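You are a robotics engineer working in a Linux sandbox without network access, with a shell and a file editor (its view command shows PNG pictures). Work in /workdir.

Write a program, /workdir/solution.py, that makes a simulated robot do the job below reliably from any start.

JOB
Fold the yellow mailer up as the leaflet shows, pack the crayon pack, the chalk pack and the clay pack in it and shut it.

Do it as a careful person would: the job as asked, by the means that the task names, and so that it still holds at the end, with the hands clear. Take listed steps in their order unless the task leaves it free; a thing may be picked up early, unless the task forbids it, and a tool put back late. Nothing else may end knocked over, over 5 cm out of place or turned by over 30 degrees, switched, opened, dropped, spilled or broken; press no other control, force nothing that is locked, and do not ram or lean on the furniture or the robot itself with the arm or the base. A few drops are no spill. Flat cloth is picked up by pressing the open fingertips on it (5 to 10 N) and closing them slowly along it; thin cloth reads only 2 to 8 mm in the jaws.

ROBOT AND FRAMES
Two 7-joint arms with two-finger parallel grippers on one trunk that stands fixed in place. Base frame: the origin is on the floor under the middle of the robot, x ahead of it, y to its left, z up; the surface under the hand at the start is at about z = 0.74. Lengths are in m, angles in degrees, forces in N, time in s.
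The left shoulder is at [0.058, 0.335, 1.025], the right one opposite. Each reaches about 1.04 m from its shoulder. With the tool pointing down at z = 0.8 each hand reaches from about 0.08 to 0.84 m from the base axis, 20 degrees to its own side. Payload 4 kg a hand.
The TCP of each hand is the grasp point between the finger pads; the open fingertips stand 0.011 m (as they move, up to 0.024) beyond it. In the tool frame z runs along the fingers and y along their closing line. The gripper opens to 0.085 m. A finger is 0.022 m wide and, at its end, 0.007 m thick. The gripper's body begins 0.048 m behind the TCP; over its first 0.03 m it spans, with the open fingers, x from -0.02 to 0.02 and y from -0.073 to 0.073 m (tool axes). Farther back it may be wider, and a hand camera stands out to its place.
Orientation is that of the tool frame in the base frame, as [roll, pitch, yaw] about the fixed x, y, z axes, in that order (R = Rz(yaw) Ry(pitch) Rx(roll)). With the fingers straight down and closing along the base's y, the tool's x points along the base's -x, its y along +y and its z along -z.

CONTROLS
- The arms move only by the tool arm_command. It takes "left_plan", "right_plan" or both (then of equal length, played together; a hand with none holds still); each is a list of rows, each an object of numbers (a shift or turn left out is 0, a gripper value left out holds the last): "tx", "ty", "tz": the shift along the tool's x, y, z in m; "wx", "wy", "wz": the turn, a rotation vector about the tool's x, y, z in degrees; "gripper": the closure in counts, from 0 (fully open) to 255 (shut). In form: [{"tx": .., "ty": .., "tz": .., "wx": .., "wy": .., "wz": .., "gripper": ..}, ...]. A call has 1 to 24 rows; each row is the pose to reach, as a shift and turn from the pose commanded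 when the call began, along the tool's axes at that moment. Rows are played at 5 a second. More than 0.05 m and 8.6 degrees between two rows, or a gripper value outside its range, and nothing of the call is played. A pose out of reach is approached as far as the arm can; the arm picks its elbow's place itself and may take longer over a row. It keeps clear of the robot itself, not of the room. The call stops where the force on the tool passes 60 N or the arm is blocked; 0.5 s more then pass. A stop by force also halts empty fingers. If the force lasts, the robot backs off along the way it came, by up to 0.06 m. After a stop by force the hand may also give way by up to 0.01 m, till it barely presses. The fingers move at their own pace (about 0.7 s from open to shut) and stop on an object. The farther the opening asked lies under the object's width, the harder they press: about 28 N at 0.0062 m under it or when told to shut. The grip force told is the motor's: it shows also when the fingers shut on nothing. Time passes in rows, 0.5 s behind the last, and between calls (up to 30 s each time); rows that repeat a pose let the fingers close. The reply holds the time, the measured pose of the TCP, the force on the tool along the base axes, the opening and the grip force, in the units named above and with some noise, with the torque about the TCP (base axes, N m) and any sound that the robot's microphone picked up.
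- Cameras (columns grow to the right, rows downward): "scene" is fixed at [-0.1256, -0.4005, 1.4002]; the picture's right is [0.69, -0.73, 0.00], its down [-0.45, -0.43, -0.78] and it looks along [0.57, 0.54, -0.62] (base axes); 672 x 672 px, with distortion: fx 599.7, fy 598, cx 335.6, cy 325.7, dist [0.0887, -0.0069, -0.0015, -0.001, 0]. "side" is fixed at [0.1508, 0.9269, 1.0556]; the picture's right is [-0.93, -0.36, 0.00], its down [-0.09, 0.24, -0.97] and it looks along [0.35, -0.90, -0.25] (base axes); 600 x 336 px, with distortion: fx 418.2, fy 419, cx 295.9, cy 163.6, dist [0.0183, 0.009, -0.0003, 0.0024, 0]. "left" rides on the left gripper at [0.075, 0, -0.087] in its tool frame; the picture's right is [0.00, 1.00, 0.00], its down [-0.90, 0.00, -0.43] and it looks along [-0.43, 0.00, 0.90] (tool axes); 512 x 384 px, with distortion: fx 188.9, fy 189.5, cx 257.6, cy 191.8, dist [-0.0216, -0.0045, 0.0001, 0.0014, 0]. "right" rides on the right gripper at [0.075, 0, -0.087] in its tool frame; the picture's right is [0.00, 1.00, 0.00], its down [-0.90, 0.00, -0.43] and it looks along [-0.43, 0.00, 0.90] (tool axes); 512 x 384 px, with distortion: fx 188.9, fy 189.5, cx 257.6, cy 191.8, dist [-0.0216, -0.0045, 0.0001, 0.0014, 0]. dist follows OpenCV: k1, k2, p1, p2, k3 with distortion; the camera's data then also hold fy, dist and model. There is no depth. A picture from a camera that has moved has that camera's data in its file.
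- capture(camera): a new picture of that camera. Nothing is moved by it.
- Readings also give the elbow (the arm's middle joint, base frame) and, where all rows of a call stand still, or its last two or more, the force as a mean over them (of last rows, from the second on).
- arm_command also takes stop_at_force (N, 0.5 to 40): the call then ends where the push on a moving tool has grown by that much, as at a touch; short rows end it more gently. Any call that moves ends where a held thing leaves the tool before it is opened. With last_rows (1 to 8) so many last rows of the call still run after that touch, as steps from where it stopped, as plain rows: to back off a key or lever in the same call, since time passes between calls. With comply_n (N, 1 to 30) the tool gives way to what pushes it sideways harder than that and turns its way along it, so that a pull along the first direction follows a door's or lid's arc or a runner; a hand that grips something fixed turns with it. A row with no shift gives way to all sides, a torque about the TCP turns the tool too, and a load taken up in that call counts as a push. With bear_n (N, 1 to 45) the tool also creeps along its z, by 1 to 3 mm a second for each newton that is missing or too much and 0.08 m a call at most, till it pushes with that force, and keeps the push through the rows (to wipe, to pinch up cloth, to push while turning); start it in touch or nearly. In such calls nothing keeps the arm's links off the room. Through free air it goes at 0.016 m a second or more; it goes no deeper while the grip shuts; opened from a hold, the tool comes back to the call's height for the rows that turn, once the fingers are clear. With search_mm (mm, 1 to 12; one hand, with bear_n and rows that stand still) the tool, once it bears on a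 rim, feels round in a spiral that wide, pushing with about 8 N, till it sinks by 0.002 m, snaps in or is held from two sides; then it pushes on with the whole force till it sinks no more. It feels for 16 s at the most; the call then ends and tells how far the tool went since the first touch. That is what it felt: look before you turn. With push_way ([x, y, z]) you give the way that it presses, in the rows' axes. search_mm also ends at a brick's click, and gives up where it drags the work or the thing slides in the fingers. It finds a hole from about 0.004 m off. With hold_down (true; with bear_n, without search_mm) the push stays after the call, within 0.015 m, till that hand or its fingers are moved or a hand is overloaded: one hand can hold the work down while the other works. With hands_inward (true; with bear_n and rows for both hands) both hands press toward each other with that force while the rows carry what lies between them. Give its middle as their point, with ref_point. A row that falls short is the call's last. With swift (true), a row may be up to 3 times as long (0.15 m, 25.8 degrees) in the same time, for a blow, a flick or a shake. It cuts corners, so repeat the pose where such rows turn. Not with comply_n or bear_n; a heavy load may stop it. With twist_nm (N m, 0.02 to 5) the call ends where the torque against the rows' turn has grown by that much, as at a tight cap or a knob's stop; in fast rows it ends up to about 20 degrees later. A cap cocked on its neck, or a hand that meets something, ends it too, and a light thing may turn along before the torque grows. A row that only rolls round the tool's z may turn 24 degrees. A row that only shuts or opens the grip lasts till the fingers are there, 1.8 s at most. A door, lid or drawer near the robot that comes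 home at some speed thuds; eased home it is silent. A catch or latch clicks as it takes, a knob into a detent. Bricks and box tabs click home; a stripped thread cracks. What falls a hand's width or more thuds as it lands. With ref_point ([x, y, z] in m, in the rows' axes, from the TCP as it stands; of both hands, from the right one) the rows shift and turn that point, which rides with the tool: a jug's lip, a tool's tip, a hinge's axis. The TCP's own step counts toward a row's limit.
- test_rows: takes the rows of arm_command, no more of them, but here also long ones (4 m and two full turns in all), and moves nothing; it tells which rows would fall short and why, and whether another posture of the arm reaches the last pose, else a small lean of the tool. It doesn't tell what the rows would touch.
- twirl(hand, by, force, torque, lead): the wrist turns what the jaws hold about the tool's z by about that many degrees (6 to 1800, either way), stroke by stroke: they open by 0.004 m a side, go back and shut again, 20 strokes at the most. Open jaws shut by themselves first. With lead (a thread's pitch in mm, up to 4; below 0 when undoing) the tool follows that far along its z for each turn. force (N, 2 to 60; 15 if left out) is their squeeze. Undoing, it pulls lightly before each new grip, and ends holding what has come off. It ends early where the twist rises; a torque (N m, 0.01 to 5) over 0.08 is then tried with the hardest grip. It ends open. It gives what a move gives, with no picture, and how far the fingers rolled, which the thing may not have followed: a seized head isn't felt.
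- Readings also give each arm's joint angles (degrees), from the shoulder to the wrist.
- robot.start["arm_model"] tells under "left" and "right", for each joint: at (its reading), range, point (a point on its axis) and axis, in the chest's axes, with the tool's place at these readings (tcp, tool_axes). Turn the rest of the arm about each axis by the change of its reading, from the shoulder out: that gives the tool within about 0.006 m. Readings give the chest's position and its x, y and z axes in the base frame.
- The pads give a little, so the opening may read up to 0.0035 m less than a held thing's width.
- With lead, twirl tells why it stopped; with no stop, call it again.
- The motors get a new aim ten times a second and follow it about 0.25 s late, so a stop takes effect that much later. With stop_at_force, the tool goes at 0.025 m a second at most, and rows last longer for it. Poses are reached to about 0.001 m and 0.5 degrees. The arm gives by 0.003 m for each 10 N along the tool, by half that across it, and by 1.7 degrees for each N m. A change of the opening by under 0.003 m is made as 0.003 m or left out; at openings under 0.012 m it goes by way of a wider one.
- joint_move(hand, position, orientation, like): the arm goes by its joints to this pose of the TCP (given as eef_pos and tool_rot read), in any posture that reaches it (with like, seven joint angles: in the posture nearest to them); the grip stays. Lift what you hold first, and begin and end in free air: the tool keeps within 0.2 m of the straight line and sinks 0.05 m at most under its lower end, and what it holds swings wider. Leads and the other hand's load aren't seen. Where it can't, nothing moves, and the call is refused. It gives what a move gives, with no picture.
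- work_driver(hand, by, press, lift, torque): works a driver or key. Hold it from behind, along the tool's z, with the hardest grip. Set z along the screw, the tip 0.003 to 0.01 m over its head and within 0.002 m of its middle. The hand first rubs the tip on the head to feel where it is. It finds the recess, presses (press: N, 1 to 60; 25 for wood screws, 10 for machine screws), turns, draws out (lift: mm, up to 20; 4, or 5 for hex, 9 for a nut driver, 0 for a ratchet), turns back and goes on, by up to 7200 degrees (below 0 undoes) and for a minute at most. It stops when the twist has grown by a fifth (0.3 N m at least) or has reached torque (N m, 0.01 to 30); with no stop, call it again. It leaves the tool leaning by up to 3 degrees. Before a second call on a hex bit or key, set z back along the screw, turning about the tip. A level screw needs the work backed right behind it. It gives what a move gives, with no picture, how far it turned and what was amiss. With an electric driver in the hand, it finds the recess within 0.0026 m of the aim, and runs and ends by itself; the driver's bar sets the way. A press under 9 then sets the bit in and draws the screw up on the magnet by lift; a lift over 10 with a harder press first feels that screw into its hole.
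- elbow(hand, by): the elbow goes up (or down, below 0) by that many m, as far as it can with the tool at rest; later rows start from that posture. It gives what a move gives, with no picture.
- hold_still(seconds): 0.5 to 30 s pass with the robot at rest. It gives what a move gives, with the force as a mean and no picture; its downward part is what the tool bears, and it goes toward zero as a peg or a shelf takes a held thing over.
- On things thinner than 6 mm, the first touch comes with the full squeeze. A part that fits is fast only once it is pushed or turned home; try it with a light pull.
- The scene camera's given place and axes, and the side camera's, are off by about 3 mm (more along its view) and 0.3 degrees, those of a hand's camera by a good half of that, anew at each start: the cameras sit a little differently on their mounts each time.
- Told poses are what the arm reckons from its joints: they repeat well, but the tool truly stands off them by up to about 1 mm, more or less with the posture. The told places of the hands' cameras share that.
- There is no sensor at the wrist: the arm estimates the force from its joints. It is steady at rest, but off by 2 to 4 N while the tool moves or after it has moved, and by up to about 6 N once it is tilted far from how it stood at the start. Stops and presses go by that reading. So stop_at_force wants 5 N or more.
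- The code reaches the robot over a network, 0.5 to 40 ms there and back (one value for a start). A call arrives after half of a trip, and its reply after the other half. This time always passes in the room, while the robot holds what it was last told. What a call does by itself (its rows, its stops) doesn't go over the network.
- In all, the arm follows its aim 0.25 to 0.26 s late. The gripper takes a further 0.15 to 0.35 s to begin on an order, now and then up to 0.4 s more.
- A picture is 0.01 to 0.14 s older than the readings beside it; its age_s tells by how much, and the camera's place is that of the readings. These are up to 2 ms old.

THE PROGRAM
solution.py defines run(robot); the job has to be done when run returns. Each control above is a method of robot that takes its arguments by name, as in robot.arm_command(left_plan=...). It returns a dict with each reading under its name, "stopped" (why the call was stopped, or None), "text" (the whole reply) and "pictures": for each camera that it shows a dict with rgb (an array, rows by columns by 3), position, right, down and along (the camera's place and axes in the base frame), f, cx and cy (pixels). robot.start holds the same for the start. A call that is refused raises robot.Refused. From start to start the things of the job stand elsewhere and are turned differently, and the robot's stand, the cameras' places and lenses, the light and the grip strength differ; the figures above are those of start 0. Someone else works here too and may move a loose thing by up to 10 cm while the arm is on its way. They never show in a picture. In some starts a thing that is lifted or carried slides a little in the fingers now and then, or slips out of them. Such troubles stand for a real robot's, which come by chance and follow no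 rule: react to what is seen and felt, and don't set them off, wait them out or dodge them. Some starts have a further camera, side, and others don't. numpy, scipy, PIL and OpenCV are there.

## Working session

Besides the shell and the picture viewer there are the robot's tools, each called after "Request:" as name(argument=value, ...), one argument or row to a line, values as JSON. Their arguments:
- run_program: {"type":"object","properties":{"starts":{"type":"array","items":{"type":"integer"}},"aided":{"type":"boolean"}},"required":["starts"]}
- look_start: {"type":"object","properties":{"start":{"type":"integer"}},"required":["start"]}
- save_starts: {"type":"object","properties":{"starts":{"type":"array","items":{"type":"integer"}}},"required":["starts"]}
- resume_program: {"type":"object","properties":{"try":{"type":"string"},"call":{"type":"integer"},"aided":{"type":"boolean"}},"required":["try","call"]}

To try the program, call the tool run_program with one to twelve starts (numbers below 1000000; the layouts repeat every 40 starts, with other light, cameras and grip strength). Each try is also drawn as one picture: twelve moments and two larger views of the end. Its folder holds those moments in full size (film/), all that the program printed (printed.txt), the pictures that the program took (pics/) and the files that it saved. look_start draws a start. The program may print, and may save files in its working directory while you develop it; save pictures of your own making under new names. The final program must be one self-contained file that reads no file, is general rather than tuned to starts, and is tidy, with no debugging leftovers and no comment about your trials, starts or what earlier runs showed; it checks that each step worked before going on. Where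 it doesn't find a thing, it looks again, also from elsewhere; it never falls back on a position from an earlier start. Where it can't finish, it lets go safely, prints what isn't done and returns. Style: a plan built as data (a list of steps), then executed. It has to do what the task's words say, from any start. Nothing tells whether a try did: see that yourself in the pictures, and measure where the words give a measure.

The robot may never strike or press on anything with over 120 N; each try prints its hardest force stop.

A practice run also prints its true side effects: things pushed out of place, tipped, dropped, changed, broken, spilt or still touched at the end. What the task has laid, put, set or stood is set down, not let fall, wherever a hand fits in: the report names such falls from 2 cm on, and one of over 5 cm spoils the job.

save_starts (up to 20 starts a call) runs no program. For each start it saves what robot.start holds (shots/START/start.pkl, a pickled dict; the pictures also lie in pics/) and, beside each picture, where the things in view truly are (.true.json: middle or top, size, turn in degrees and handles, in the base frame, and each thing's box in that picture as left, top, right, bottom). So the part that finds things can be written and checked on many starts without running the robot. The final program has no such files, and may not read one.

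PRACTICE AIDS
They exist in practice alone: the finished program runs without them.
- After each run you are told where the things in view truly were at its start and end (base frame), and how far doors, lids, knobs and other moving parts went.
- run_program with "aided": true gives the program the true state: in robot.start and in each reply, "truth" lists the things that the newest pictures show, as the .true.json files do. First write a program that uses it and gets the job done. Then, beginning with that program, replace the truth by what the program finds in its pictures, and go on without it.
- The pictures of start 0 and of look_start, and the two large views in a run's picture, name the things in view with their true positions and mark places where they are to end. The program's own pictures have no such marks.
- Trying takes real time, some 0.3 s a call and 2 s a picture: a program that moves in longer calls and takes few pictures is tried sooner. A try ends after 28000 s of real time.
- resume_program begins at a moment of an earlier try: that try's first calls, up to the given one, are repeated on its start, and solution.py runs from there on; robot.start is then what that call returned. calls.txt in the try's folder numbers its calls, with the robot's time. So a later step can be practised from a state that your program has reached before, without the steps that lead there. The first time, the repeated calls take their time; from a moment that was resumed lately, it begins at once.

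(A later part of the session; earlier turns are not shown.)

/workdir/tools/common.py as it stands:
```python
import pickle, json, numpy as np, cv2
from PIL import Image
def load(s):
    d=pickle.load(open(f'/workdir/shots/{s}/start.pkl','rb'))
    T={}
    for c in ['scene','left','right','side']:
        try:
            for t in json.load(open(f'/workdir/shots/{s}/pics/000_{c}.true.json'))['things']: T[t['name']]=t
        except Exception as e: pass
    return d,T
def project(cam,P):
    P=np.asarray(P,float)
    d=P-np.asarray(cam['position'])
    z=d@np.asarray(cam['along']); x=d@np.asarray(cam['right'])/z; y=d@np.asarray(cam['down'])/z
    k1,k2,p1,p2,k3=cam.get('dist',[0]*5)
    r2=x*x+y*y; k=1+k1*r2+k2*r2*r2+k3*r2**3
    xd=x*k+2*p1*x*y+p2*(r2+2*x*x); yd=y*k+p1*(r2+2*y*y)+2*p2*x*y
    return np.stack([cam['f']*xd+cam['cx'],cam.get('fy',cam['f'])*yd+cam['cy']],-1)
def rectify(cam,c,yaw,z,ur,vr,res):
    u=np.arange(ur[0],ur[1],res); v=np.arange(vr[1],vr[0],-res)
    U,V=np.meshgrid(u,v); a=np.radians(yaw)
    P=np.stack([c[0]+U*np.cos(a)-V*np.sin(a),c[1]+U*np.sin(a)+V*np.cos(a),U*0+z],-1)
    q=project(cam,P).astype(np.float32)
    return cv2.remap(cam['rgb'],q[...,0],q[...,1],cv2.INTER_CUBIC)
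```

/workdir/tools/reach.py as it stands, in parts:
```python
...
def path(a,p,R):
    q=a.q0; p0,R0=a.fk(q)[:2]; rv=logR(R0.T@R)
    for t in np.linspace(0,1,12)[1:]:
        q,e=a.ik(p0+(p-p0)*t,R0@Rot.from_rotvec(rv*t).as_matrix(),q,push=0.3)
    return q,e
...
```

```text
truly, parts that move: yellow mailer right inner wall turns from 90 (shut) to 0 (open) degrees: -0 at the start, -0 to -0 on the way, -0 at the end; yellow mailer left lid wing turns from 90 (shut) to 0 (open) degrees: 0 at the start, 0 to 0 on the way, 0 at the end; yellow mailer lid turns from 90 (shut) to 0 (open) degrees: -0 at the start, -0 to -0 on the way, -0 at the end; yellow mailer right wall top turns from 90 (shut) to 0 (open) degrees: -0 at the start, -0 to -0 on the way, -0 at the end; yellow mailer left back ear turns from 90 (shut) to 0 (open) degrees: 0 at the start, 0 to 0 on the way, 0 at the end; yellow mailer tuck flap turns from 90 (shut) to 0 (open) degrees: -0 at the start, -0 to -0 on the way, -0 at the end; yellow mailer back wall turns from 90 (shut) to 0 (open) degrees: -0 at the start, -0 to -0 on the way, -0 at the end; yellow mailer right outer wall turns from 90 (shut) to 0 (open) degrees: -0 at the start, -0 to -0 on the way, -0 at the end

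start 5: the program crashed; ended at 3 s after 1 calls; force stops 0; side effects: none; picture: runs/057_start5/film.png
truly, at the start (base frame, m): yellow mailer middle [0.426, 0.06, 0.741], turned -112.0 degrees; crayon pack middle [0.413, -0.281, 0.753], turned -74.0 degrees; yellow mailer inside top [0.43, 0.058, 0.743], turned -112.0 degrees; chalk pack middle [0.492, -0.264, 0.753], turned -83.0 degrees; clay pack middle [0.57, -0.247, 0.753], turned -75.0 degrees; yellow mailer left back ear middle [0.539, 0.134, 0.741], turned to 0.0 degrees (shut 90.0, open 0.0); yellow mailer left outer wall middle [0.472, 0.174, 0.741], turned to -0.0 degrees (shut 90.0, open 0.0); yellow mailer left wall top middle [0.484, 0.204, 0.741], turned to -0.0 degrees (shut 90.0, open 0.0); yellow mailer left lid wing middle [0.609, 0.098, 0.741], turned to 0.0 degrees (shut 90.0, open 0.0); yellow mailer left inner wall middle [0.496, 0.234, 0.741], turned to -0.0 degrees (shut 90.0, open 0.0); yellow mailer back wall middle [0.499, 0.03, 0.741], turned to -0.0 degrees (shut 90.0, open 0.0); yellow mailer lid middle [0.57, 0.002, 0.741], turned to -0.0 degrees (shut 90.0, open 0.0); yellow mailer left front ear middle [0.396, 0.192, 0.741], turned to -0.0 degrees (shut 90.0, open 0.0); yellow mailer front wall middle [0.353, 0.089, 0.741], turned to 0.0 degrees (shut 90.0, open 0.0); yellow mailer tuck flap middle [0.638, -0.025, 0.741], turned to -0.0 degrees (shut 90.0, open 0.0); yellow mailer right back ear middle [0.456, -0.072, 0.741], turned to 0.0 degrees (shut 90.0, open 0.0)
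truly, at the end (base frame, m): yellow mailer middle [0.426, 0.06, 0.741], turned -112.0 degrees; crayon pack middle [0.413, -0.281, 0.753], turned -74.0 degrees; yellow mailer inside top [0.43, 0.058, 0.743], turned -112.0 degrees; chalk pack middle [0.492, -0.264, 0.753], turned -83.0 degrees; clay pack middle [0.57, -0.247, 0.753], turned -75.0 degrees; yellow mailer right back ear middle [0.456, -0.072, 0.741], turned to 0.0 degrees (shut 90.0, open 0.0); yellow mailer right outer wall middle [0.38, -0.054, 0.741], turned to -0.0 degrees (shut 90.0, open 0.0); yellow mailer left inner wall middle [0.496, 0.234, 0.741], turned to -0.0 degrees (shut 90.0, open 0.0); yellow mailer right wall top middle [0.368, -0.085, 0.741], turned to -0.0 degrees (shut 90.0, open 0.0); yellow mailer back wall middle [0.499, 0.03, 0.741], turned to -0.0 degrees (shut 90.0, open 0.0); yellow mailer right lid wing middle [0.532, -0.094, 0.741], turned to 0.0 degrees (shut 90.0, open 0.0); yellow mailer left wall top middle [0.484, 0.204, 0.741], turned to -0.0 degrees (shut 90.0, open 0.0); yellow mailer right inner wall middle [0.356, -0.115, 0.741], turned to -0.0 degrees (shut 90.0, open 0.0); yellow mailer right front ear middle [0.313, -0.015, 0.741], turned to -0.0 degrees (shut 90.0, open 0.0); yellow mailer left front ear middle [0.396, 0.192, 0.741], turned to -0.0 degrees (shut 90.0, open 0.0); yellow mailer lid middle [0.57, 0.002, 0.741], turned to -0.0 degrees (shut 90.0, open 0.0)
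truly, parts that move: yellow mailer left back ear turns from 90 (shut) to 0 (open) degrees: 0 at the start, 0 to 0 on the way, 0 at the end; yellow mailer left outer wall turns from 90 (shut) to 0 (open) degrees: -0 at the start, -0 to -0 on the way, -0 at the end; yellow mailer left wall top turns from 90 (shut) to 0 (open) degrees: -0 at the start, -0 to -0 on the way, -0 at the end; yellow mailer left lid wing turns from 90 (shut) to 0 (open) degrees: 0 at the start, 0 to 0 on the way, 0 at the end; yellow mailer left inner wall turns from 90 (shut) to 0 (open) degrees: -0 at the start, -0 to -0 on the way, -0 at the end; yellow mailer back wall turns from 90 (shut) to 0 (open) degrees: -0 at the start, -0 to -0 on the way, -0 at the end; yellow mailer lid turns from 90 (shut) to 0 (open) degrees: -0 at the start, -0 to -0 on the way, -0 at the end; yellow mailer left front ear turns from 90 (shut) to 0 (open) degrees: -0 at the start, -0 to -0 on the way, -0 at the end
Traceback (most recent call last):
  File "solution.py", line 365, in run
    b.go2([L.low([-150,60,270],lean(),255)],[L.low([150,60,270],lean(),255)]); shot()
    ~~~~~^^^^^^^^^^^^^^^^^^^^^^^^^^^^^^^^^^^^^^^^^^^^^^^^^^^^^^^^^^^^^^^^^^^^
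  File "solution.py", line 64, in go2
    def go2(s,L,R,step=0.04,turn=8.,**kw): return s.play({'left':s.dense('left',L,step,turn),'right':s.dense('right',R,step,turn)},**kw)
                                                  ~~~~~~^^^^^^^^^^^^^^^^^^^^^^^^^^^^^^^^^^^^^^^^^^^^^^^^^^^^^^^^^^^^^^^^^^^^^^^^^^^^^^^^
  File "solution.py", line 45, in play
    raise RuntimeError('short '+h+' '+' | '.join(l for l in rep['text'].split('\n') if not l.startswith(('left_e','right_e','chest','left_ft','right_ft'))))
RuntimeError: short right time: 2.8 | left_tool_rot: [-180.0, -0.1, 179.9] | left_opening: 0.0 | left_gripper_force: 31.8 | left_joint angles: [-24.2, 14.9, -31.0, 93.8, 7.9, 73.6, 171.9] | right_tool_rot: [179.8, 0.0, 179.7] | right_opening: 0.0 | right_gripper_force: 35.8 | right_joint angles: [175.3, -46.5, 94.4, 78.2, 46.5, 94.8, 106.0] | right hand out of reach, approached as far as the arm can: row 9 (row 9: joint 1 at its end (1 is at the shoulder); short by 0.032 m and 0.0 degrees) | left joints allow a turn about the tool's z of: [60.0, -360.0] | right joints allow a turn about the tool's z of: [280.0, -70.0]

start 7: the program ran to its end; ended at 9 s after 10 calls; force stops 0; side effects: none; picture: runs/057_start7/film.png
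truly, at the start (base frame, m): yellow mailer middle [0.344, 0.183, 0.741], turned -56.0 degrees; crayon pack middle [0.287, -0.154, 0.753], turned -90.0 degrees; yellow mailer inside top [0.348, 0.185, 0.743], turned -56.0 degrees; chalk pack middle [0.367, -0.159, 0.753], turned -99.0 degrees; clay pack middle [0.447, -0.164, 0.753], turned -91.0 degrees; green plug middle [0.477, -0.327, 0.746], turned -90.0 degrees; green plug middle [0.477, -0.353, 0.746], turned -90.0 degrees; art goods tray middle [0.367, -0.159, 0.747], turned -94.0 degrees; green lead middle [0.591, -0.34, 0.743]; blue plug middle [0.477, -0.387, 0.746], turned -90.0 degrees; blue plug middle [0.477, -0.413, 0.746], turned -90.0 degrees; yellow mailer lid middle [0.473, 0.27, 0.741], turned to -0.0 degrees (shut 90.0, open 0.0); blue lead middle [0.591, -0.4, 0.743]; yellow mailer right lid wing middle [0.531, 0.185, 0.741], turned to 0.0 degrees (shut 90.0, open 0.0); yellow mailer back wall middle [0.409, 0.227, 0.741], turned to -0.0 degrees (shut 90.0, open 0.0); yellow mailer tuck flap middle [0.533, 0.312, 0.741], turned to -0.0 degrees (shut 90.0, open 0.0)
truly, at the end (base frame, m): yellow mailer middle [0.344, 0.183, 0.741], turned -56.0 degrees; crayon pack middle [0.287, -0.154, 0.753], turned -90.0 degrees; yellow mailer inside top [0.348, 0.185, 0.743], turned -56.0 degrees; chalk pack middle [0.367, -0.159, 0.753], turned -99.0 degrees; clay pack middle [0.447, -0.164, 0.753], turned -91.0 degrees; yellow mailer right wall top middle [0.432, 0.054, 0.741], turned to -0.0 degrees (shut 90.0, open 0.0); yellow mailer left lid wing middle [0.414, 0.356, 0.741], turned to 0.0 degrees (shut 90.0, open 0.0); yellow mailer right inner wall middle [0.451, 0.028, 0.741], turned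 to -0.0 degrees (shut 90.0, open 0.0); yellow mailer right outer wall middle [0.414, 0.081, 0.741], turned to -0.0 degrees (shut 90.0, open 0.0); yellow mailer lid middle [0.473, 0.27, 0.741], turned to -0.0 degrees (shut 90.0, open 0.0); yellow mailer right front ear middle [0.344, 0.047, 0.741], turned to -0.0 degrees (shut 90.0, open 0.0); yellow mailer left back ear middle [0.345, 0.318, 0.741], turned to 0.0 degrees (shut 90.0, open 0.0); yellow mailer back wall middle [0.409, 0.227, 0.741], turned to -0.0 degrees (shut 90.0, open 0.0); yellow mailer tuck flap middle [0.533, 0.312, 0.741], turned to -0.0 degrees (shut 90.0, open 0.0); yellow mailer right back ear middle [0.471, 0.134, 0.741], turned to 0.0 degrees (shut 90.0, open 0.0); yellow mailer right lid wing middle [0.531, 0.185, 0.741], turned to 0.0 degrees (shut 90.0, open 0.0)
truly, parts that move: yellow mailer lid turns from 90 (shut) to 0 (open) degrees: -0 at the start, -0 to -0 on the way, -0 at the end; yellow mailer right lid wing turns from 90 (shut) to 0 (open) degrees: 0 at the start, 0 to 0 on the way, 0 at the end; yellow mailer back wall turns from 90 (shut) to 0 (open) degrees: -0 at the start, -0 to -0 on the way, -0 at the end; yellow mailer tuck flap turns from 90 (shut) to 0 (open) degrees: -0 at the start, -0 to -0 on the way, -0 at the end; yellow mailer right inner wall turns from 90 (shut) to 0 (open) degrees: -0 at the start, -0 to -0 on the way, -0 at the end; yellow mailer right wall top turns from 90 (shut) to 0 (open) degrees: -0 at the start, -0 to -0 on the way, -0 at the end; yellow mailer left lid wing turns from 90 (shut) to 0 (open) degrees: 0 at the start, 0 to 0 on the way, 0 at the end; yellow mailer right outer wall turns from 90 (shut) to 0 (open) degrees: -0 at the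 start, -0 to -0 on the way, -0 at the end

start 8: the program ran to its end; ended at 10 s after 10 calls; force stops 0; side effects: none; picture: runs/057_start8/film.png
truly, at the start (base frame, m): yellow mailer middle [0.336, 0.179, 0.741], turned -120.0 degrees; crayon pack middle [0.299, -0.171, 0.753], turned -73.0 degrees; yellow mailer inside top [0.339, 0.177, 0.743], turned -120.0 degrees; chalk pack middle [0.377, -0.154, 0.753], turned -82.0 degrees; clay pack middle [0.455, -0.136, 0.753], turned -74.0 degrees; yellow mailer left back ear middle [0.458, 0.237, 0.741], turned to 0.0 degrees (shut 90.0, open 0.0); yellow mailer left inner wall middle [0.428, 0.342, 0.741], turned to -0.0 degrees (shut 90.0, open 0.0); yellow mailer left wall top middle [0.413, 0.314, 0.741], turned to -0.0 degrees (shut 90.0, open 0.0); yellow mailer left lid wing middle [0.522, 0.192, 0.741], turned to 0.0 degrees (shut 90.0, open 0.0); yellow mailer left outer wall middle [0.396, 0.286, 0.741], turned to -0.0 degrees (shut 90.0, open 0.0); art goods tray middle [0.377, -0.154, 0.747], turned -77.0 degrees; yellow mailer left front ear middle [0.324, 0.313, 0.741], turned to -0.0 degrees (shut 90.0, open 0.0); yellow mailer back wall middle [0.404, 0.14, 0.741], turned to -0.0 degrees (shut 90.0, open 0.0); yellow mailer lid middle [0.471, 0.102, 0.741], turned to -0.0 degrees (shut 90.0, open 0.0); green plug middle [0.477, -0.327, 0.746], turned -90.0 degrees; yellow mailer right lid wing middle [0.42, 0.012, 0.741], turned to 0.0 degrees (shut 90.0, open 0.0)
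truly, at the end (base frame, m): yellow mailer middle [0.336, 0.179, 0.741], turned -120.0 degrees; crayon pack middle [0.299, -0.171, 0.753], turned -73.0 degrees; yellow mailer inside top [0.339, 0.177, 0.743], turned -120.0 degrees; chalk pack middle [0.377, -0.154, 0.753], turned -82.0 degrees; clay pack middle [0.455, -0.136, 0.753], turned -74.0 degrees; yellow mailer left wall top middle [0.413, 0.314, 0.741], turned to -0.0 degrees (shut 90.0, open 0.0); yellow mailer right lid wing middle [0.42, 0.012, 0.741], turned to 0.0 degrees (shut 90.0, open 0.0); yellow mailer left inner wall middle [0.428, 0.342, 0.741], turned to -0.0 degrees (shut 90.0, open 0.0); yellow mailer left outer wall middle [0.396, 0.286, 0.741], turned to -0.0 degrees (shut 90.0, open 0.0); yellow mailer right back ear middle [0.348, 0.044, 0.741], turned to 0.0 degrees (shut 90.0, open 0.0); yellow mailer left back ear middle [0.458, 0.237, 0.741], turned to 0.0 degrees (shut 90.0, open 0.0); yellow mailer lid middle [0.471, 0.102, 0.741], turned to -0.0 degrees (shut 90.0, open 0.0); yellow mailer left front ear middle [0.324, 0.313, 0.741], turned to -0.0 degrees (shut 90.0, open 0.0); yellow mailer back wall middle [0.404, 0.14, 0.741], turned to -0.0 degrees (shut 90.0, open 0.0); yellow mailer right outer wall middle [0.275, 0.072, 0.741], turned to -0.0 degrees (shut 90.0, open 0.0); yellow mailer tuck flap middle [0.535, 0.066, 0.741], turned to -0.0 degrees (shut 90.0, open 0.0)
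truly, parts that move: yellow mailer left back ear turns from 90 (shut) to 0 (open) degrees: 0 at the start, 0 to 0 on the way, 0 at the end; yellow mailer left inner wall turns from 90 (shut) to 0 (open) degrees: -0 at the start, -0 to -0 on the way, -0 at the end; yellow mailer left wall top turns from 90 (shut) to 0 (open) degrees: -0 at the start, -0 to -0 on the way, -0 at the end; yellow mailer left lid wing turns from 90 (shut) to 0 (open) degrees: 0 at the start, 0 to 0 on the way, 0 at the end; yellow mailer left outer wall turns from 90 (shut) to 0 (open) degrees: -0 at the start, -0 to -0 on the way, -0 at the end; yellow mailer left front ear turns from 90 (shut) to 0 (open) degrees: -0 at the start, -0 to -0 on the way, -0 at the end; yellow mailer back wall turns from 90 (shut) to 0 (open) degrees: -0 at the start, -0 to -0 on the way, -0 at the end; yellow mailer lid turns from 90 (shut) to 0 (open) degrees: -0 at the start, -0 to -0 on the way, -0 at the end

start 15: the program ran to its end; ended at 11 s after 10 calls; force stops 0; side effects: none; picture: runs/057_start15/film.png
truly, at the start (base frame, m): yellow mailer middle [0.361, 0.084, 0.741], turned -110.0 degrees; crayon pack middle [0.344, -0.243, 0.753], turned -82.0 degrees; yellow mailer inside top [0.365, 0.082, 0.743], turned -110.0 degrees; chalk pack middle [0.424, -0.238, 0.753], turned -91.0 degrees; clay pack middle [0.504, -0.233, 0.753], turned -83.0 degrees; art goods tray middle [0.424, -0.238, 0.747], turned -86.0 degrees; yellow mailer back wall middle [0.435, 0.057, 0.741], turned to -0.0 degrees (shut 90.0, open 0.0); yellow mailer left back ear middle [0.471, 0.162, 0.741], turned to 0.0 degrees (shut 90.0, open 0.0); green plug middle [0.527, -0.427,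 0.746], turned -90.0 degrees; yellow mailer lid middle [0.508, 0.031, 0.741], turned to -0.0 degrees (shut 90.0, open 0.0); yellow mailer left lid wing middle [0.542, 0.129, 0.741], turned to 0.0 degrees (shut 90.0, open 0.0); green plug middle [0.527, -0.453, 0.746], turned -90.0 degrees; yellow mailer left outer wall middle [0.403, 0.199, 0.741], turned to -0.0 degrees (shut 90.0, open 0.0); yellow mailer left wall top middle [0.414, 0.23, 0.741], turned to -0.0 degrees (shut 90.0, open 0.0); yellow mailer right back ear middle [0.396, -0.047, 0.741], turned to 0.0 degrees (shut 90.0, open 0.0); yellow mailer tuck flap middle [0.576, 0.006, 0.741], turned to -0.0 degrees (shut 90.0, open 0.0)
truly, at the end (base frame, m): yellow mailer middle [0.361, 0.084, 0.741], turned -110.0 degrees; crayon pack middle [0.344, -0.243, 0.753], turned -82.0 degrees; yellow mailer inside top [0.365, 0.082, 0.743], turned -110.0 degrees; chalk pack middle [0.424, -0.238, 0.753], turned -91.0 degrees; clay pack middle [0.504, -0.233, 0.753], turned -83.0 degrees; yellow mailer right back ear middle [0.396, -0.047, 0.741], turned to 0.0 degrees (shut 90.0, open 0.0); yellow mailer right lid wing middle [0.472, -0.066, 0.741], turned to 0.0 degrees (shut 90.0, open 0.0); yellow mailer left wall top middle [0.414, 0.23, 0.741], turned to -0.0 degrees (shut 90.0, open 0.0); yellow mailer left inner wall middle [0.425, 0.26, 0.741], turned to -0.0 degrees (shut 90.0, open 0.0); yellow mailer left outer wall middle [0.403, 0.199, 0.741], turned to -0.0 degrees (shut 90.0, open 0.0); yellow mailer left back ear middle [0.471, 0.162, 0.741], turned to 0.0 degrees (shut 90.0, open 0.0); yellow mailer right outer wall middle [0.32, -0.032, 0.741], turned to -0.0 degrees (shut 90.0, open 0.0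); yellow mailer back wall middle [0.435, 0.057, 0.741], turned to -0.0 degrees (shut 90.0, open 0.0); yellow mailer right wall top middle [0.309, -0.063, 0.741], turned to -0.0 degrees (shut 90.0, open 0.0); yellow mailer lid middle [0.508, 0.031, 0.741], turned to -0.0 degrees (shut 90.0, open 0.0); yellow mailer left lid wing middle [0.542, 0.129, 0.741], turned to 0.0 degrees (shut 90.0, open 0.0)
truly, parts that move: yellow mailer back wall turns from 90 (shut) to 0 (open) degrees: -0 at the start, -0 to -0 on the way, -0 at the end; yellow mailer left back ear turns from 90 (shut) to 0 (open) degrees: 0 at the start, 0 to 0 on the way, 0 at the end; yellow mailer lid turns from 90 (shut) to 0 (open) degrees: -0 at the start, -0 to -0 on the way, -0 at the end; yellow mailer left lid wing turns from 90 (shut) to 0 (open) degrees: 0 at the start, 0 to 0 on the way, 0 at the end; yellow mailer left outer wall turns from 90 (shut) to 0 (open) degrees: -0 at the start, -0 to -0 on the way, -0 at the end; yellow mailer left wall top turns from 90 (shut) to 0 (open) degrees: -0 at the start, -0 to -0 on the way, -0 at the end; yellow mailer right back ear turns from 90 (shut) to 0 (open) degrees: 0 at the start, 0 to 0 on the way, 0 at the end; yellow mailer tuck flap turns from 90 (shut) to 0 (open) degrees: -0 at the start, -0 to -0 on the way, -0 at the end

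start 16: the program ran to its end; ended at 9 s after 10 calls; force stops 0; side effects: none; picture: runs/057_start16/film.png
truly, at the start (base frame, m): yellow mailer middle [0.382, 0.182, 0.741], turned -110.0 degrees; crayon pack middle [0.425, -0.146, 0.753], turned -77.0 degrees; yellow mailer inside top [0.386, 0.181, 0.743], turned -110.0 degrees; chalk pack middle [0.504, -0.134, 0.753], turned -86.0 degrees; clay pack middle [0.583, -0.122, 0.753], turned -78.0 degrees; yellow mailer left back ear middle [0.493, 0.261, 0.741], turned to 0.0 degrees (shut 90.0, open 0.0); yellow mailer left lid wing middle [0.564, 0.226, 0.741], turned to 0.0 degrees (shut 90.0, open 0.0); yellow mailer left inner wall middle [0.447, 0.359, 0.741], turned to -0.0 degrees (shut 90.0, open 0.0); yellow mailer left wall top middle [0.436, 0.329, 0.741], turned to -0.0 degrees (shut 90.0, open 0.0); yellow mailer left outer wall middle [0.425, 0.298, 0.741], turned to -0.0 degrees (shut 90.0, open 0.0); yellow mailer back wall middle [0.456, 0.155, 0.741], turned to -0.0 degrees (shut 90.0, open 0.0); art goods tray middle [0.504, -0.134, 0.747], turned -81.0 degrees; yellow mailer lid middle [0.528, 0.129, 0.741], turned to -0.0 degrees (shut 90.0, open 0.0); yellow mailer left front ear middle [0.348, 0.313, 0.741], turned to -0.0 degrees (shut 90.0, open 0.0); yellow mailer tuck flap middle [0.597, 0.104, 0.741], turned to -0.0 degrees (shut 90.0, open 0.0); green plug middle [0.577, -0.327, 0.746], turned -90.0 degrees
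truly, at the end (base frame, m): yellow mailer middle [0.382, 0.182, 0.741], turned -110.0 degrees; crayon pack middle [0.425, -0.146, 0.753], turned -77.0 degrees; yellow mailer inside top [0.386, 0.181, 0.743], turned -110.0 degrees; chalk pack middle [0.504, -0.134, 0.753], turned -86.0 degrees; clay pack middle [0.583, -0.122, 0.753], turned -78.0 degrees; yellow mailer right back ear middle [0.417, 0.052, 0.741], turned to 0.0 degrees (shut 90.0, open 0.0); yellow mailer left wall top middle [0.436, 0.329, 0.741], turned to -0.0 degrees (shut 90.0, open 0.0); yellow mailer right lid wing middle [0.493, 0.032, 0.741], turned to 0.0 degrees (shut 90.0, open 0.0); yellow mailer left inner wall middle [0.447, 0.359, 0.741], turned to -0.0 degrees (shut 90.0, open 0.0); yellow mailer left outer wall middle [0.425, 0.298, 0.741], turned to -0.0 degrees (shut 90.0, open 0.0); yellow mailer left back ear middle [0.493, 0.261, 0.741], turned to 0.0 degrees (shut 90.0, open 0.0); yellow mailer right outer wall middle [0.34, 0.067, 0.741], turned to -0.0 degrees (shut 90.0, open 0.0); yellow mailer back wall middle [0.456, 0.155, 0.741], turned to -0.0 degrees (shut 90.0, open 0.0); yellow mailer right wall top middle [0.329, 0.036, 0.741], turned to -0.0 degrees (shut 90.0, open 0.0); yellow mailer lid middle [0.528, 0.129, 0.741], turned to -0.0 degrees (shut 90.0, open 0.0); yellow mailer left lid wing middle [0.564, 0.226, 0.741], turned to 0.0 degrees (shut 90.0, open 0.0)
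truly, parts that move: yellow mailer left back ear turns from 90 (shut) to 0 (open) degrees: 0 at the start, 0 to 0 on the way, 0 at the end; yellow mailer left lid wing turns from 90 (shut) to 0 (open) degrees: 0 at the start, 0 to 0 on the way, 0 at the end; yellow mailer left inner wall turns from 90 (shut) to 0 (open) degrees: -0 at the start, -0 to -0 on the way, -0 at the end; yellow mailer left wall top turns from 90 (shut) to 0 (open) degrees: -0 at the start, -0 to -0 on the way, -0 at the end; yellow mailer left outer wall turns from 90 (shut) to 0 (open) degrees: -0 at the start, -0 to -0 on the way, -0 at the end; yellow mailer back wall turns from 90 (shut) to 0 (open) degrees: -0 at the start, -0 to -0 on the way, -0 at the end; yellow mailer lid turns from 90 (shut) to 0 (open) degrees: -0 at the start, -0 to -0 on the way, -0 at the end; yellow mailer left front ear turns from 90 (shut) to 0 (open) degrees: -0 at the start, -0 to -0 on the way, -0 at the end

start 26: the program ran to its end; ended at 9 s after 10 calls; force stops 0; side effects: none; picture: runs/057_start26/film.png
truly, at the start (base frame, m): yellow mailer middle [0.348, 0.149, 0.741], turned -90.0 degrees; crayon pack middle [0.288, -0.15, 0.753], turned -91.0 degrees; yellow mailer inside top [0.352, 0.149, 0.743], turned -90.0 degrees; chalk pack middle [0.368, -0.158, 0.753], turned -100.0 degrees; clay pack middle [0.448, -0.165, 0.753], turned -92.0 degrees; green plug middle [0.477, -0.327, 0.746], turned -90.0 degrees; green plug middle [0.477, -0.353, 0.746], turned -90.0 degrees; art goods tray middle [0.368, -0.158, 0.747], turned -95.0 degrees; green lead middle [0.591, -0.34, 0.743]; blue plug middle [0.477, -0.387, 0.746], turned -90.0 degrees; blue plug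 middle [0.477, -0.413, 0.746], turned -90.0 degrees; yellow mailer back wall middle [0.427, 0.149, 0.741], turned to -0.0 degrees (shut 90.0, open 0.0); yellow mailer lid middle [0.503, 0.148, 0.741], turned to -0.0 degrees (shut 90.0, open 0.0); blue lead middle [0.591, -0.4, 0.743]; yellow mailer right back ear middle [0.424, 0.037, 0.741], turned to 0.0 degrees (shut 90.0, open 0.0); yellow mailer right lid wing middle [0.502, 0.045, 0.741], turned to 0.0 degrees (shut 90.0, open 0.0)
truly, at the end (base frame, m): yellow mailer middle [0.348, 0.149, 0.741], turned -90.0 degrees; crayon pack middle [0.288, -0.15, 0.753], turned -91.0 degrees; yellow mailer inside top [0.352, 0.149, 0.743], turned -90.0 degrees; chalk pack middle [0.368, -0.158, 0.753], turned -100.0 degrees; clay pack middle [0.448, -0.165, 0.753], turned -92.0 degrees; yellow mailer left back ear middle [0.426, 0.26, 0.741], turned to 0.0 degrees (shut 90.0, open 0.0); yellow mailer right back ear middle [0.424, 0.037, 0.741], turned to 0.0 degrees (shut 90.0, open 0.0); yellow mailer right wall top middle [0.347, -0.007, 0.741], turned to -0.0 degrees (shut 90.0, open 0.0); yellow mailer left lid wing middle [0.504, 0.251, 0.741], turned to 0.0 degrees (shut 90.0, open 0.0); yellow mailer right outer wall middle [0.347, 0.026, 0.741], turned to -0.0 degrees (shut 90.0, open 0.0); yellow mailer right inner wall middle [0.346, -0.039, 0.741], turned to -0.0 degrees (shut 90.0, open 0.0); yellow mailer left outer wall middle [0.349, 0.272, 0.741], turned to -0.0 degrees (shut 90.0, open 0.0); yellow mailer left wall top middle [0.349, 0.305, 0.741], turned to -0.0 degrees (shut 90.0, open 0.0); yellow mailer right lid wing middle [0.502, 0.045, 0.741], turned to 0.0 degrees (shut 90.0, open 0.0);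 yellow mailer left inner wall middle [0.349, 0.337, 0.741], turned to -0.0 degrees (shut 90.0, open 0.0); yellow mailer back wall middle [0.427, 0.149, 0.741], turned to -0.0 degrees (shut 90.0, open 0.0)
truly, parts that move: yellow mailer back wall turns from 90 (shut) to 0 (open) degrees: -0 at the start, -0 to -0 on the way, -0 at the end; yellow mailer lid turns from 90 (shut) to 0 (open) degrees: -0 at the start, -0 to -0 on the way, -0 at the end; yellow mailer right back ear turns from 90 (shut) to 0 (open) degrees: 0 at the start, 0 to 0 on the way, 0 at the end; yellow mailer right lid wing turns from 90 (shut) to 0 (open) degrees: 0 at the start, 0 to 0 on the way, 0 at the end; yellow mailer left back ear turns from 90 (shut) to 0 (open) degrees: 0 at the start, 0 to 0 on the way, 0 at the end; yellow mailer left lid wing turns from 90 (shut) to 0 (open) degrees: 0 at the start, 0 to 0 on the way, 0 at the end; yellow mailer left inner wall turns from 90 (shut) to 0 (open) degrees: -0 at the start, -0 to -0 on the way, -0 at the end; yellow mailer left wall top turns from 90 (shut) to 0 (open) degrees: -0 at the start, -0 to -0 on the way, -0 at the end

start 27: the program crashed; ended at 4 s after 4 calls; force stops 0; side effects: none; picture: runs/057_start27/film.png
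truly, at the start (base frame, m): yellow mailer middle [0.314, 0.275, 0.741], turned -122.0 degrees; crayon pack middle [0.47, -0.099, 0.753], turned 101.0 degrees; yellow mailer inside top [0.317, 0.273, 0.743], turned -122.0 degrees; chalk pack middle [0.391, -0.11, 0.753], turned 92.0 degrees; clay pack middle [0.312, -0.12, 0.753], turned 100.0 degrees; blue plug middle [0.477, -0.337, 0.746], turned -90.0 degrees; blue plug middle [0.477, -0.363, 0.746], turned -90.0 degrees; green plug middle [0.477, -0.303, 0.746], turned -90.0 degrees; green plug middle [0.477, -0.277, 0.746], turned -90.0 degrees; blue lead middle [0.591, -0.35, 0.743]; green lead middle [0.591, -0.29, 0.743]; yellow mailer left back ear middle [0.438, 0.33, 0.741], turned to 0.0 degrees (shut 90.0, open 0.0); yellow mailer left outer wall middle [0.378, 0.38, 0.741], turned to -0.0 degrees (shut 90.0, open 0.0); yellow mailer left wall top middle [0.396, 0.408, 0.741], turned to -0.0 degrees (shut 90.0, open 0.0); art goods tray middle [0.391, -0.11, 0.747], turned 97.0 degrees; yellow mailer left inner wall middle [0.412, 0.435, 0.741], turned to -0.0 degrees (shut 90.0, open 0.0)
truly, at the end (base frame, m): yellow mailer middle [0.314, 0.275, 0.741], turned -122.0 degrees; crayon pack middle [0.47, -0.099, 0.753], turned 101.0 degrees; yellow mailer inside top [0.317, 0.273, 0.743], turned -122.0 degrees; chalk pack middle [0.391, -0.11, 0.753], turned 92.0 degrees; clay pack middle [0.312, -0.12, 0.753], turned 100.0 degrees; yellow mailer left back ear middle [0.438, 0.33, 0.741], turned to 0.0 degrees (shut 90.0, open 0.0); yellow mailer left outer wall middle [0.378, 0.38, 0.741], turned to -0.0 degrees (shut 90.0, open 0.0); yellow mailer left wall top middle [0.396, 0.408, 0.741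], turned to -0.0 degrees (shut 90.0, open 0.0); yellow mailer left inner wall middle [0.412, 0.435, 0.741], turned to -0.0 degrees (shut 90.0, open 0.0); yellow mailer left lid wing middle [0.5, 0.282, 0.741], turned to 0.0 degrees (shut 90.0, open 0.0); yellow mailer right lid wing middle [0.392, 0.106, 0.741], turned to 0.0 degrees (shut 90.0, open 0.0); yellow mailer back wall middle [0.381, 0.234, 0.741], turned to -0.0 degrees (shut 90.0, open 0.0); yellow mailer left front ear middle [0.307, 0.41, 0.741], turned to -0.0 degrees (shut 90.0, open 0.0); art goods tray middle [0.391, -0.11, 0.747], turned 97.0 degrees; yellow mailer lid middle [0.446, 0.194, 0.741], turned to -0.0 degrees (shut 90.0, open 0.0); yellow mailer tuck flap middle [0.508, 0.155, 0.741], turned to -0.0 degrees (shut 90.0, open 0.0)
truly, parts that move: yellow mailer left back ear turns from 90 (shut) to 0 (open) degrees: 0 at the start, 0 to 0 on the way, 0 at the end; yellow mailer left outer wall turns from 90 (shut) to 0 (open) degrees: -0 at the start, -0 to -0 on the way, -0 at the end; yellow mailer left wall top turns from 90 (shut) to 0 (open) degrees: -0 at the start, -0 to -0 on the way, -0 at the end; yellow mailer left inner wall turns from 90 (shut) to 0 (open) degrees: -0 at the start, -0 to -0 on the way, -0 at the end; yellow mailer left lid wing turns from 90 (shut) to 0 (open) degrees: 0 at the start, 0 to 0 on the way, 0 at the end; yellow mailer right lid wing turns from 90 (shut) to 0 (open) degrees: 0 at the start, 0 to 0 on the way, 0 at the end; yellow mailer back wall turns from 90 (shut) to 0 (open) degrees: -0 at the start, -0 to -0 on the way, -0 at the end; yellow mailer lid turns from 90 (shut) to 0 (open) degrees: -0 at the start, -0 to -0 on the way, -0 at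 the end
Traceback (most recent call last):
  File "solution.py", line 367, in run
    b.go2([L.low([-140,60,230],lean(),255)],[L.low([140,60,230],lean(),255)]); shot()
    ~~~~~^^^^^^^^^^^^^^^^^^^^^^^^^^^^^^^^^^^^^^^^^^^^^^^^^^^^^^^^^^^^^^^^^^^^
  File "solution.py", line 64, in go2
    def go2(s,L,R,step=0.04,turn=8.,**kw): return s.play({'left':s.dense('left',L,step,turn),'right':s.dense('right',R,step,turn)},**kw)
                                                  ~~~~~~^^^^^^^^^^^^^^^^^^^^^^^^^^^^^^^^^^^^^^^^^^^^^^^^^^^^^^^^^^^^^^^^^^^^^^^^^^^^^^^^
  File "solution.py", line 45, in play
    raise RuntimeError('short '+h+' '+' | '.join(l for l in rep['text'].split('\n') if not l.startswith(('left_e','right_e','chest','left_ft','right_ft'))))
RuntimeError: short left time: 3.7 | left_tool_rot: [-179.9, 0.1, 178.5] | left_opening: 0.0 | left_gripper_force: 24.0 | left_joint angles: [116.8, -39.7, 83.3, 101.8, 39.6, 85.0, 142.0] | right_tool_rot: [179.6, 0.4, -179.8] | right_opening: 0.0 | right_gripper_force: 23.0 | right_joint angles: [76.5, 64.5, 111.9, 71.3, -70.7, 116.8, -175.4] | right hand out of reach, approached as far as the arm can: row 1 (row 1: joint 6, 7 at its end (1 is at the shoulder); short by 0.03 m and 1.0 degrees) | left joints allow a turn about the tool's z of: [60.0, -360.0] | right joints allow a turn about the tool's z of: [0.0, -360.0]

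start 28: the program ran to its end; ended at 9 s after 10 calls; force stops 0; side effects: none; picture: runs/057_start28/film.png
truly, at the start (base frame, m): yellow mailer middle [0.506, 0.163, 0.741], turned -110.0 degrees; crayon pack middle [0.517, -0.156, 0.753], turned -82.0 degrees; yellow mailer inside top [0.51, 0.161, 0.743], turned -110.0 degrees; chalk pack middle [0.597, -0.151, 0.753], turned -91.0 degrees; clay pack middle [0.677, -0.145, 0.753], turned -83.0 degrees; yellow mailer left front ear middle [0.471, 0.293, 0.741], turned to -0.0 degrees (shut 90.0, open 0.0); yellow mailer left outer wall middle [0.548, 0.278, 0.741], turned to -0.0 degrees (shut 90.0, open 0.0); yellow mailer front wall middle [0.433, 0.189, 0.741], turned to 0.0 degrees (shut 90.0, open 0.0); yellow mailer left wall top middle [0.559, 0.309, 0.741], turned to -0.0 degrees (shut 90.0, open 0.0); yellow mailer left back ear middle [0.616, 0.241, 0.741], turned to 0.0 degrees (shut 90.0, open 0.0); yellow mailer left inner wall middle [0.569, 0.339, 0.741], turned to -0.0 degrees (shut 90.0, open 0.0); yellow mailer back wall middle [0.581, 0.136, 0.741], turned to -0.0 degrees (shut 90.0, open 0.0); yellow mailer right inner wall middle [0.443, -0.014, 0.741], turned to -0.0 degrees (shut 90.0, open 0.0); art goods tray middle [0.597, -0.151, 0.747], turned -86.0 degrees; yellow mailer right wall top middle [0.454, 0.016, 0.741], turned to -0.0 degrees (shut 90.0, open 0.0); yellow mailer right front ear middle [0.397, 0.084, 0.741], turned to -0.0 degrees (shut 90.0, open 0.0)
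truly, at the end (base frame, m): yellow mailer middle [0.506, 0.163, 0.741], turned -110.0 degrees; crayon pack middle [0.517, -0.156, 0.753], turned -82.0 degrees; yellow mailer inside top [0.51, 0.161, 0.743], turned -110.0 degrees; chalk pack middle [0.597, -0.151, 0.753], turned -91.0 degrees; clay pack middle [0.677, -0.145, 0.753], turned -83.0 degrees; yellow mailer right back ear middle [0.542, 0.032, 0.741], turned to 0.0 degrees (shut 90.0, open 0.0); yellow mailer left wall top middle [0.559, 0.309, 0.741], turned to -0.0 degrees (shut 90.0, open 0.0); yellow mailer right lid wing middle [0.618, 0.013, 0.741], turned to 0.0 degrees (shut 90.0, open 0.0); yellow mailer left inner wall middle [0.569, 0.339, 0.741], turned to -0.0 degrees (shut 90.0, open 0.0); yellow mailer left outer wall middle [0.548, 0.278, 0.741], turned to -0.0 degrees (shut 90.0, open 0.0); yellow mailer left back ear middle [0.616, 0.241, 0.741], turned to 0.0 degrees (shut 90.0, open 0.0); yellow mailer right outer wall middle [0.465, 0.047, 0.741], turned to -0.0 degrees (shut 90.0, open 0.0); yellow mailer back wall middle [0.581, 0.136, 0.741], turned to -0.0 degrees (shut 90.0, open 0.0); yellow mailer right wall top middle [0.454, 0.016, 0.741], turned to -0.0 degrees (shut 90.0, open 0.0); yellow mailer lid middle [0.653, 0.11, 0.741], turned to -0.0 degrees (shut 90.0, open 0.0); yellow mailer left lid wing middle [0.687, 0.208, 0.741], turned to 0.0 degrees (shut 90.0, open 0.0)
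truly, parts that move: yellow mailer left front ear turns from 90 (shut) to 0 (open) degrees: -0 at the start, -0 to -0 on the way, -0 at the end; yellow mailer left outer wall turns from 90 (shut) to 0 (open) degrees: -0 at the start, -0 to -0 on the way, -0 at the end; yellow mailer front wall turns from 90 (shut) to 0 (open) degrees: 0 at the start, 0 to 0 on the way, 0 at the end; yellow mailer left wall top turns from 90 (shut) to 0 (open) degrees: -0 at the start, -0 to -0 on the way, -0 at the end; yellow mailer left back ear turns from 90 (shut) to 0 (open) degrees: 0 at the start, 0 to 0 on the way, 0 at the end; yellow mailer left inner wall turns from 90 (shut) to 0 (open) degrees: -0 at the start, -0 to -0 on the way, -0 at the end; yellow mailer back wall turns from 90 (shut) to 0 (open) degrees: -0 at the start, -0 to -0 on the way, -0 at the end; yellow mailer right inner wall turns from 90 (shut) to 0 (open) degrees: -0 at the start, -0 to -0 on the way, -0 at the end

start 39: the program ran to its end; ended at 10 s after 10 calls; force stops 0; side effects: none; picture: runs/057_start39/film.png
truly, at the start (base frame, m): yellow mailer middle [0.339, 0.141, 0.741], turned -103.0 degrees; crayon pack middle [0.4, -0.099, 0.753], turned -97.0 degrees; yellow mailer inside top [0.343, 0.14, 0.743], turned -103.0 degrees; chalk pack middle [0.479, -0.115, 0.753], turned -106.0 degrees; clay pack middle [0.557, -0.131, 0.753], turned -98.0 degrees; green plug middle [0.527, -0.277, 0.746], turned -90.0 degrees; green plug middle [0.527, -0.303, 0.746], turned -90.0 degrees; blue plug middle [0.527, -0.337, 0.746], turned -90.0 degrees; blue plug middle [0.527, -0.363, 0.746], turned -90.0 degrees; green lead middle [0.641, -0.29, 0.743]; blue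 lead middle [0.641, -0.35, 0.743]; art goods tray middle [0.479, -0.115, 0.747], turned -101.0 degrees; yellow mailer left back ear middle [0.44, 0.231, 0.741], turned to 0.0 degrees (shut 90.0, open 0.0); yellow mailer left lid wing middle [0.514, 0.205, 0.741], turned to 0.0 degrees (shut 90.0, open 0.0); yellow mailer left outer wall middle [0.368, 0.261, 0.741], turned to -0.0 degrees (shut 90.0, open 0.0); yellow mailer left wall top middle [0.376, 0.293, 0.741], turned to -0.0 degrees (shut 90.0, open 0.0)
truly, at the end (base frame, m): yellow mailer middle [0.339, 0.141, 0.741], turned -103.0 degrees; crayon pack middle [0.4, -0.099, 0.753], turned -97.0 degrees; yellow mailer inside top [0.343, 0.14, 0.743], turned -103.0 degrees; chalk pack middle [0.479, -0.115, 0.753], turned -106.0 degrees; clay pack middle [0.557, -0.131, 0.753], turned -98.0 degrees; yellow mailer right back ear middle [0.388, 0.015, 0.741], turned to 0.0 degrees (shut 90.0, open 0.0); yellow mailer left back ear middle [0.44, 0.231, 0.741], turned to 0.0 degrees (shut 90.0, open 0.0); yellow mailer left wall top middle [0.376, 0.293, 0.741], turned to -0.0 degrees (shut 90.0, open 0.0); yellow mailer right lid wing middle [0.466, 0.004, 0.741], turned to 0.0 degrees (shut 90.0, open 0.0); yellow mailer left outer wall middle [0.368, 0.261, 0.741], turned to -0.0 degrees (shut 90.0, open 0.0); yellow mailer left inner wall middle [0.383, 0.324, 0.741], turned to -0.0 degrees (shut 90.0, open 0.0); yellow mailer right outer wall middle [0.311, 0.021, 0.741], turned to -0.0 degrees (shut 90.0, open 0.0); yellow mailer right wall top middle [0.303, -0.011, 0.741], turned to -0.0 degrees (shut 90.0, open 0.0); yellow mailer left lid wing middle [0.514, 0.205, 0.741], turned to 0.0 degrees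 (shut 90.0, open 0.0); yellow mailer right inner wall middle [0.296, -0.042, 0.741], turned to -0.0 degrees (shut 90.0, open 0.0); art goods tray middle [0.479, -0.115, 0.747], turned -101.0 degrees
truly, parts that move: yellow mailer left back ear turns from 90 (shut) to 0 (open) degrees: 0 at the start, 0 to 0 on the way, 0 at the end; yellow mailer left lid wing turns from 90 (shut) to 0 (open) degrees: 0 at the start, 0 to 0 on the way, 0 at the end; yellow mailer left outer wall turns from 90 (shut) to 0 (open) degrees: -0 at the start, -0 to -0 on the way, -0 at the end; yellow mailer left wall top turns from 90 (shut) to 0 (open) degrees: -0 at the start, -0 to -0 on the way, -0 at the end; yellow mailer right lid wing turns from 90 (shut) to 0 (open) degrees: 0 at the start, 0 to 0 on the way, 0 at the end; yellow mailer right back ear turns from 90 (shut) to 0 (open) degrees: 0 at the start, 0 to 0 on the way, 0 at the end; yellow mailer left inner wall turns from 90 (shut) to 0 (open) degrees: -0 at the start, -0 to -0 on the way, -0 at the end; yellow mailer lid turns from 90 (shut) to 0 (open) degrees: -0 at the start, -0 to -0 on the way, -0 at the end
```

```bash
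cd /workdir; ls -lad --time-style=full-iso runs/05[7-9]* runs/06* | cut -c30-; ls runs/057*; tail -2 runs/057*/calls.txt
```

```text
 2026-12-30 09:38:09.036859463 +0000 runs/057_start0
 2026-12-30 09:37:27.080857693 +0000 runs/057_start15
 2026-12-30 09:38:11.880859583 +0000 runs/057_start16
 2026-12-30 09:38:15.168859722 +0000 runs/057_start2
 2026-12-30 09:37:20.852857431 +0000 runs/057_start26
 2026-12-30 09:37:39.648858223 +0000 runs/057_start27
 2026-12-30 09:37:21.912857475 +0000 runs/057_start28
 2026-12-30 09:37:47.984858575 +0000 runs/057_start39
 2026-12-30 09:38:09.072859464 +0000 runs/057_start4
 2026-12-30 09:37:12.624857084 +0000 runs/057_start5
 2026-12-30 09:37:47.904858572 +0000 runs/057_start7
 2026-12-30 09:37:48.312858589 +0000 runs/057_start8
runs/057_start0:
calls.txt
film
film.png
pics
printed.txt
shots.pkl
solution.py

runs/057_start15:
calls.txt
film
film.png
pics
printed.txt
shots.pkl
solution.py

runs/057_start16:
calls.txt
film
film.png
pics
printed.txt
shots.pkl
solution.py

runs/057_start2:
calls.txt
film
film.png
pics
printed.txt
shots.pkl
solution.py

runs/057_start26:
calls.txt
film
film.png
pics
printed.txt
shots.pkl
solution.py

runs/057_start27:
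calls.txt
film
film.png
pics
printed.txt
solution.py

runs/057_start28:
calls.txt
film
film.png
pics
printed.txt
shots.pkl
solution.py

runs/057_start39:
calls.txt
film
film.png
pics
printed.txt
shots.pkl
solution.py

runs/057_start4:
calls.txt
film
film.png
pics
printed.txt
shots.pkl
solution.py

runs/057_start5:
calls.txt
film
film.png
pics
printed.txt
solution.py

runs/057_start7:
calls.txt
film
film.png
pics
printed.txt
shots.pkl
solution.py

runs/057_start8:
calls.txt
film
film.png
pics
printed.txt
shots.pkl
solution.pyls: cannot access 'runs/06*': No such file or directory
tail: option used in invalid context -- 2
```

```bash
cd /workdir; python3 - <<'E'
import sys; sys.path.insert(0,'tools')
from common import *
for s in range(40):
    d,T=load(s); l=np.round(d['left_joint angles']).astype(int); r=np.round(d['right_joint angles']).astype(int)
    odd=abs(l[0])>60 or abs(r[0])>60 or l[1]<0 or r[1]<0 or l[3]<0 or r[3]<0 or abs(l[4])>90 or abs(r[4])>90
    if odd or s<3: print(s,l,r,np.round(d['left_elbow'],2),np.round(d['right_elbow'],2),np.round(d['chest position'],3),np.round(d['left_tool_rot']),np.round(d['right_tool_rot']))
print(np.ptp([load(s)[0]['chest position'] for s in range(40)],axis=0), np.ptp([load(s)[0]['chest axes'] for s in range(40)],axis=0).max())
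E
cat dev/kin.py; sed -n 1,200p tools/sim.py | grep -n "ik\|UNREACH\|def " | cut -c1-220
```

```text
0 [-27  31 -60  91  28  74 143] [-16  28 -50  80  21  82 146] [0.24 0.44 1.39] [ 0.24 -0.39  1.4 ] [0.    0.    1.025] [180.   0. 180.] [ 180.    0. -180.]
1 [-19  24 -41  92  16  71 155] [ -4  35 -43  81  24  74 140] [0.21 0.39 1.41] [ 0.3  -0.35  1.37] [ 0.    -0.     1.025] [-180.    0. -180.] [180.   0. 180.]
2 [-26  33 -69  80  31  87 139] [-21  32 -60  81  27  83 142] [0.26 0.44 1.38] [ 0.26 -0.42  1.39] [-0.     0.     1.025] [-180.    0.  180.] [-180.    0.  180.]
5 [  5  33 -30  78  16  73 144] [114 -38  76  96  37  94 140] [0.29 0.32 1.38] [ 0.18 -0.56  1.36] [-0.    -0.     1.025] [-180.    0. -180.] [-180.    0.  180.]
27 [112 -35  77  95  34  93 144] [  29   24   43   94  -18   69 -162] [0.16 0.55 1.37] [ 0.22 -0.25  1.41] [-0.     0.     1.025] [ 180.    0. -180.] [-180.    0. -180.]
33 [139 -50  84  96  50  91 123] [  0  32 -39  72  19  82 143] [0.31 0.53 1.3 ] [ 0.28 -0.34  1.38] [-0.     0.     1.025] [-180.   -0.  180.] [180.   0. 180.]
[0.0006 0.0004 0.0006] 0.0004
def rodr(a,t):
    x,y,z=a; c,s=np.cos(t),np.sin(t); C=1-c
    return np.array([[c+x*x*C,x*y*C-z*s,x*z*C+y*s],[y*x*C+z*s,c+y*y*C,y*z*C-x*s],[z*x*C-y*s,z*y*C+x*s,c+z*z*C]])
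def logR(R):
    w=np.array([R[2,1]-R[1,2],R[0,2]-R[2,0],R[1,0]-R[0,1]])/2; s=np.linalg.norm(w); c=(np.trace(R)-1)/2
    if s<1e-6: return w if c>0 else Rot.from_matrix(R).as_rotvec()
    return w/s*np.arctan2(s,c)
class Arm:
    def __init__(s,start,h):
        m=start['arm_model'][h]; C=A(start['chest axes'],float).T; c=A(start['chest position'],float)
        s.q0=np.radians(m['at']); s.lo,s.hi=np.radians(m['range']).T
        s.pt=A(m['point'])@C.T+c; s.ax=A([unit(a) for a in m['axis']])@C.T
        s.tcp=C@A(m['tcp'])+c; s.R=C@A(m['tool_axes']).T
    def fk(s,q):
        R=np.eye(3); t=np.zeros(3); P=np.zeros((7,3)); X=np.zeros((7,3))
        for i in range(7):
            P[i]=R@s.pt[i]+t; X[i]=R@s.ax[i]; Q=rodr(X[i],q[i]-s.q0[i]); R=Q@R; t=Q@(t-P[i])+P[i]
        return R@s.tcp+t,R@s.R,P,X
    def ik(s,p,R,q,it=30,push=0.0):
        q=q.copy()
        for k in range(it):
            pp,RR,P,X=s.fk(q); e=np.r_[p-pp,0.3*logR(R@RR.T)]
            if np.abs(e).max()<1e-4 and k>1: break
            J=np.vstack([np.cross(X,pp-P).T,0.3*X.T])
            m=np.minimum(q-s.lo,s.hi-q); w=np.clip(m/0.3,0.05,1)
            Jp=(J*w).T@np.linalg.inv((J*w)@J.T+1e-5*np.eye(6)); d=Jp@e
            if push and k<2:
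                g=np.clip(0.6-(q-s.lo),0,None)-np.clip(0.6-(s.hi-q),0,None); d+=push*(g-Jp@(J@g))
            q=np.clip(q+d*min(1,0.3/max(np.abs(d).max(),1e-9)),s.lo,s.hi)
        return q,np.linalg.norm(e)
9:def fmt(a): return ' '.join('%.6g'%x for x in np.ravel(a))
10:def quat(R): q=Rot.from_matrix(R).as_quat(); return [q[3],*q[:3]]
11:def links(half):
17:def build(box,packs,mu):
19:    def body(n):
28:        def g(n,c,hs,t='box',R=np.eye(3)): return f'<geom name="{h[0]}:{n}" type="{t}" pos="{fmt(A(c)/1000)}" size="{fmt(A(hs)/1000)}" quat="{fmt(quat(R))}" {C}/>'
47:    def __init__(s,n,box=None,fold={},keep=0.515,mu=0.55,stiff=1.,err=(0,0,0),talk=True):
61:    def joints(s,h,p,R):
64:    def tick(s):
82:    def say(s,*a):
85:    def force(s,h):
87:    def contacts(s):
94:    def truth(s):
96:        def thing(n,b,e=(0,0,0)): R=b.xmat.reshape(3,3); return dict(name=n,centre=(b.xpos+[e[0]/1000,e[1]/1000,0]).round(4).tolist(),yaw=round(float(np.degrees(np.arctan2(R[1,0],R[0,0])))+e[2],1),tilt=round(float(np.
100:    def rep(s,stopped=None):
105:    def arm_command(s,left_plan=None,right_plan=None,stop_at_force=None,**kw):
114:                s.q[h],e=s.arm[h].ik(p,R,s.q[h],push=0.15); s.pose[h]=(p,R)
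117:                if e>1e-3: msg.add(f'{h} UNREACHABLE j{mg.argmin()+1}')
141:    def capture(s,camera): s.n+=1; return s.rep()
142:    def hold_still(s,seconds):
145:    def snap(s,tag='',views=((-60,30),),size=300,span=400,at=(0,0,0),hide=()):
165:    def save(s,cols=5):
```

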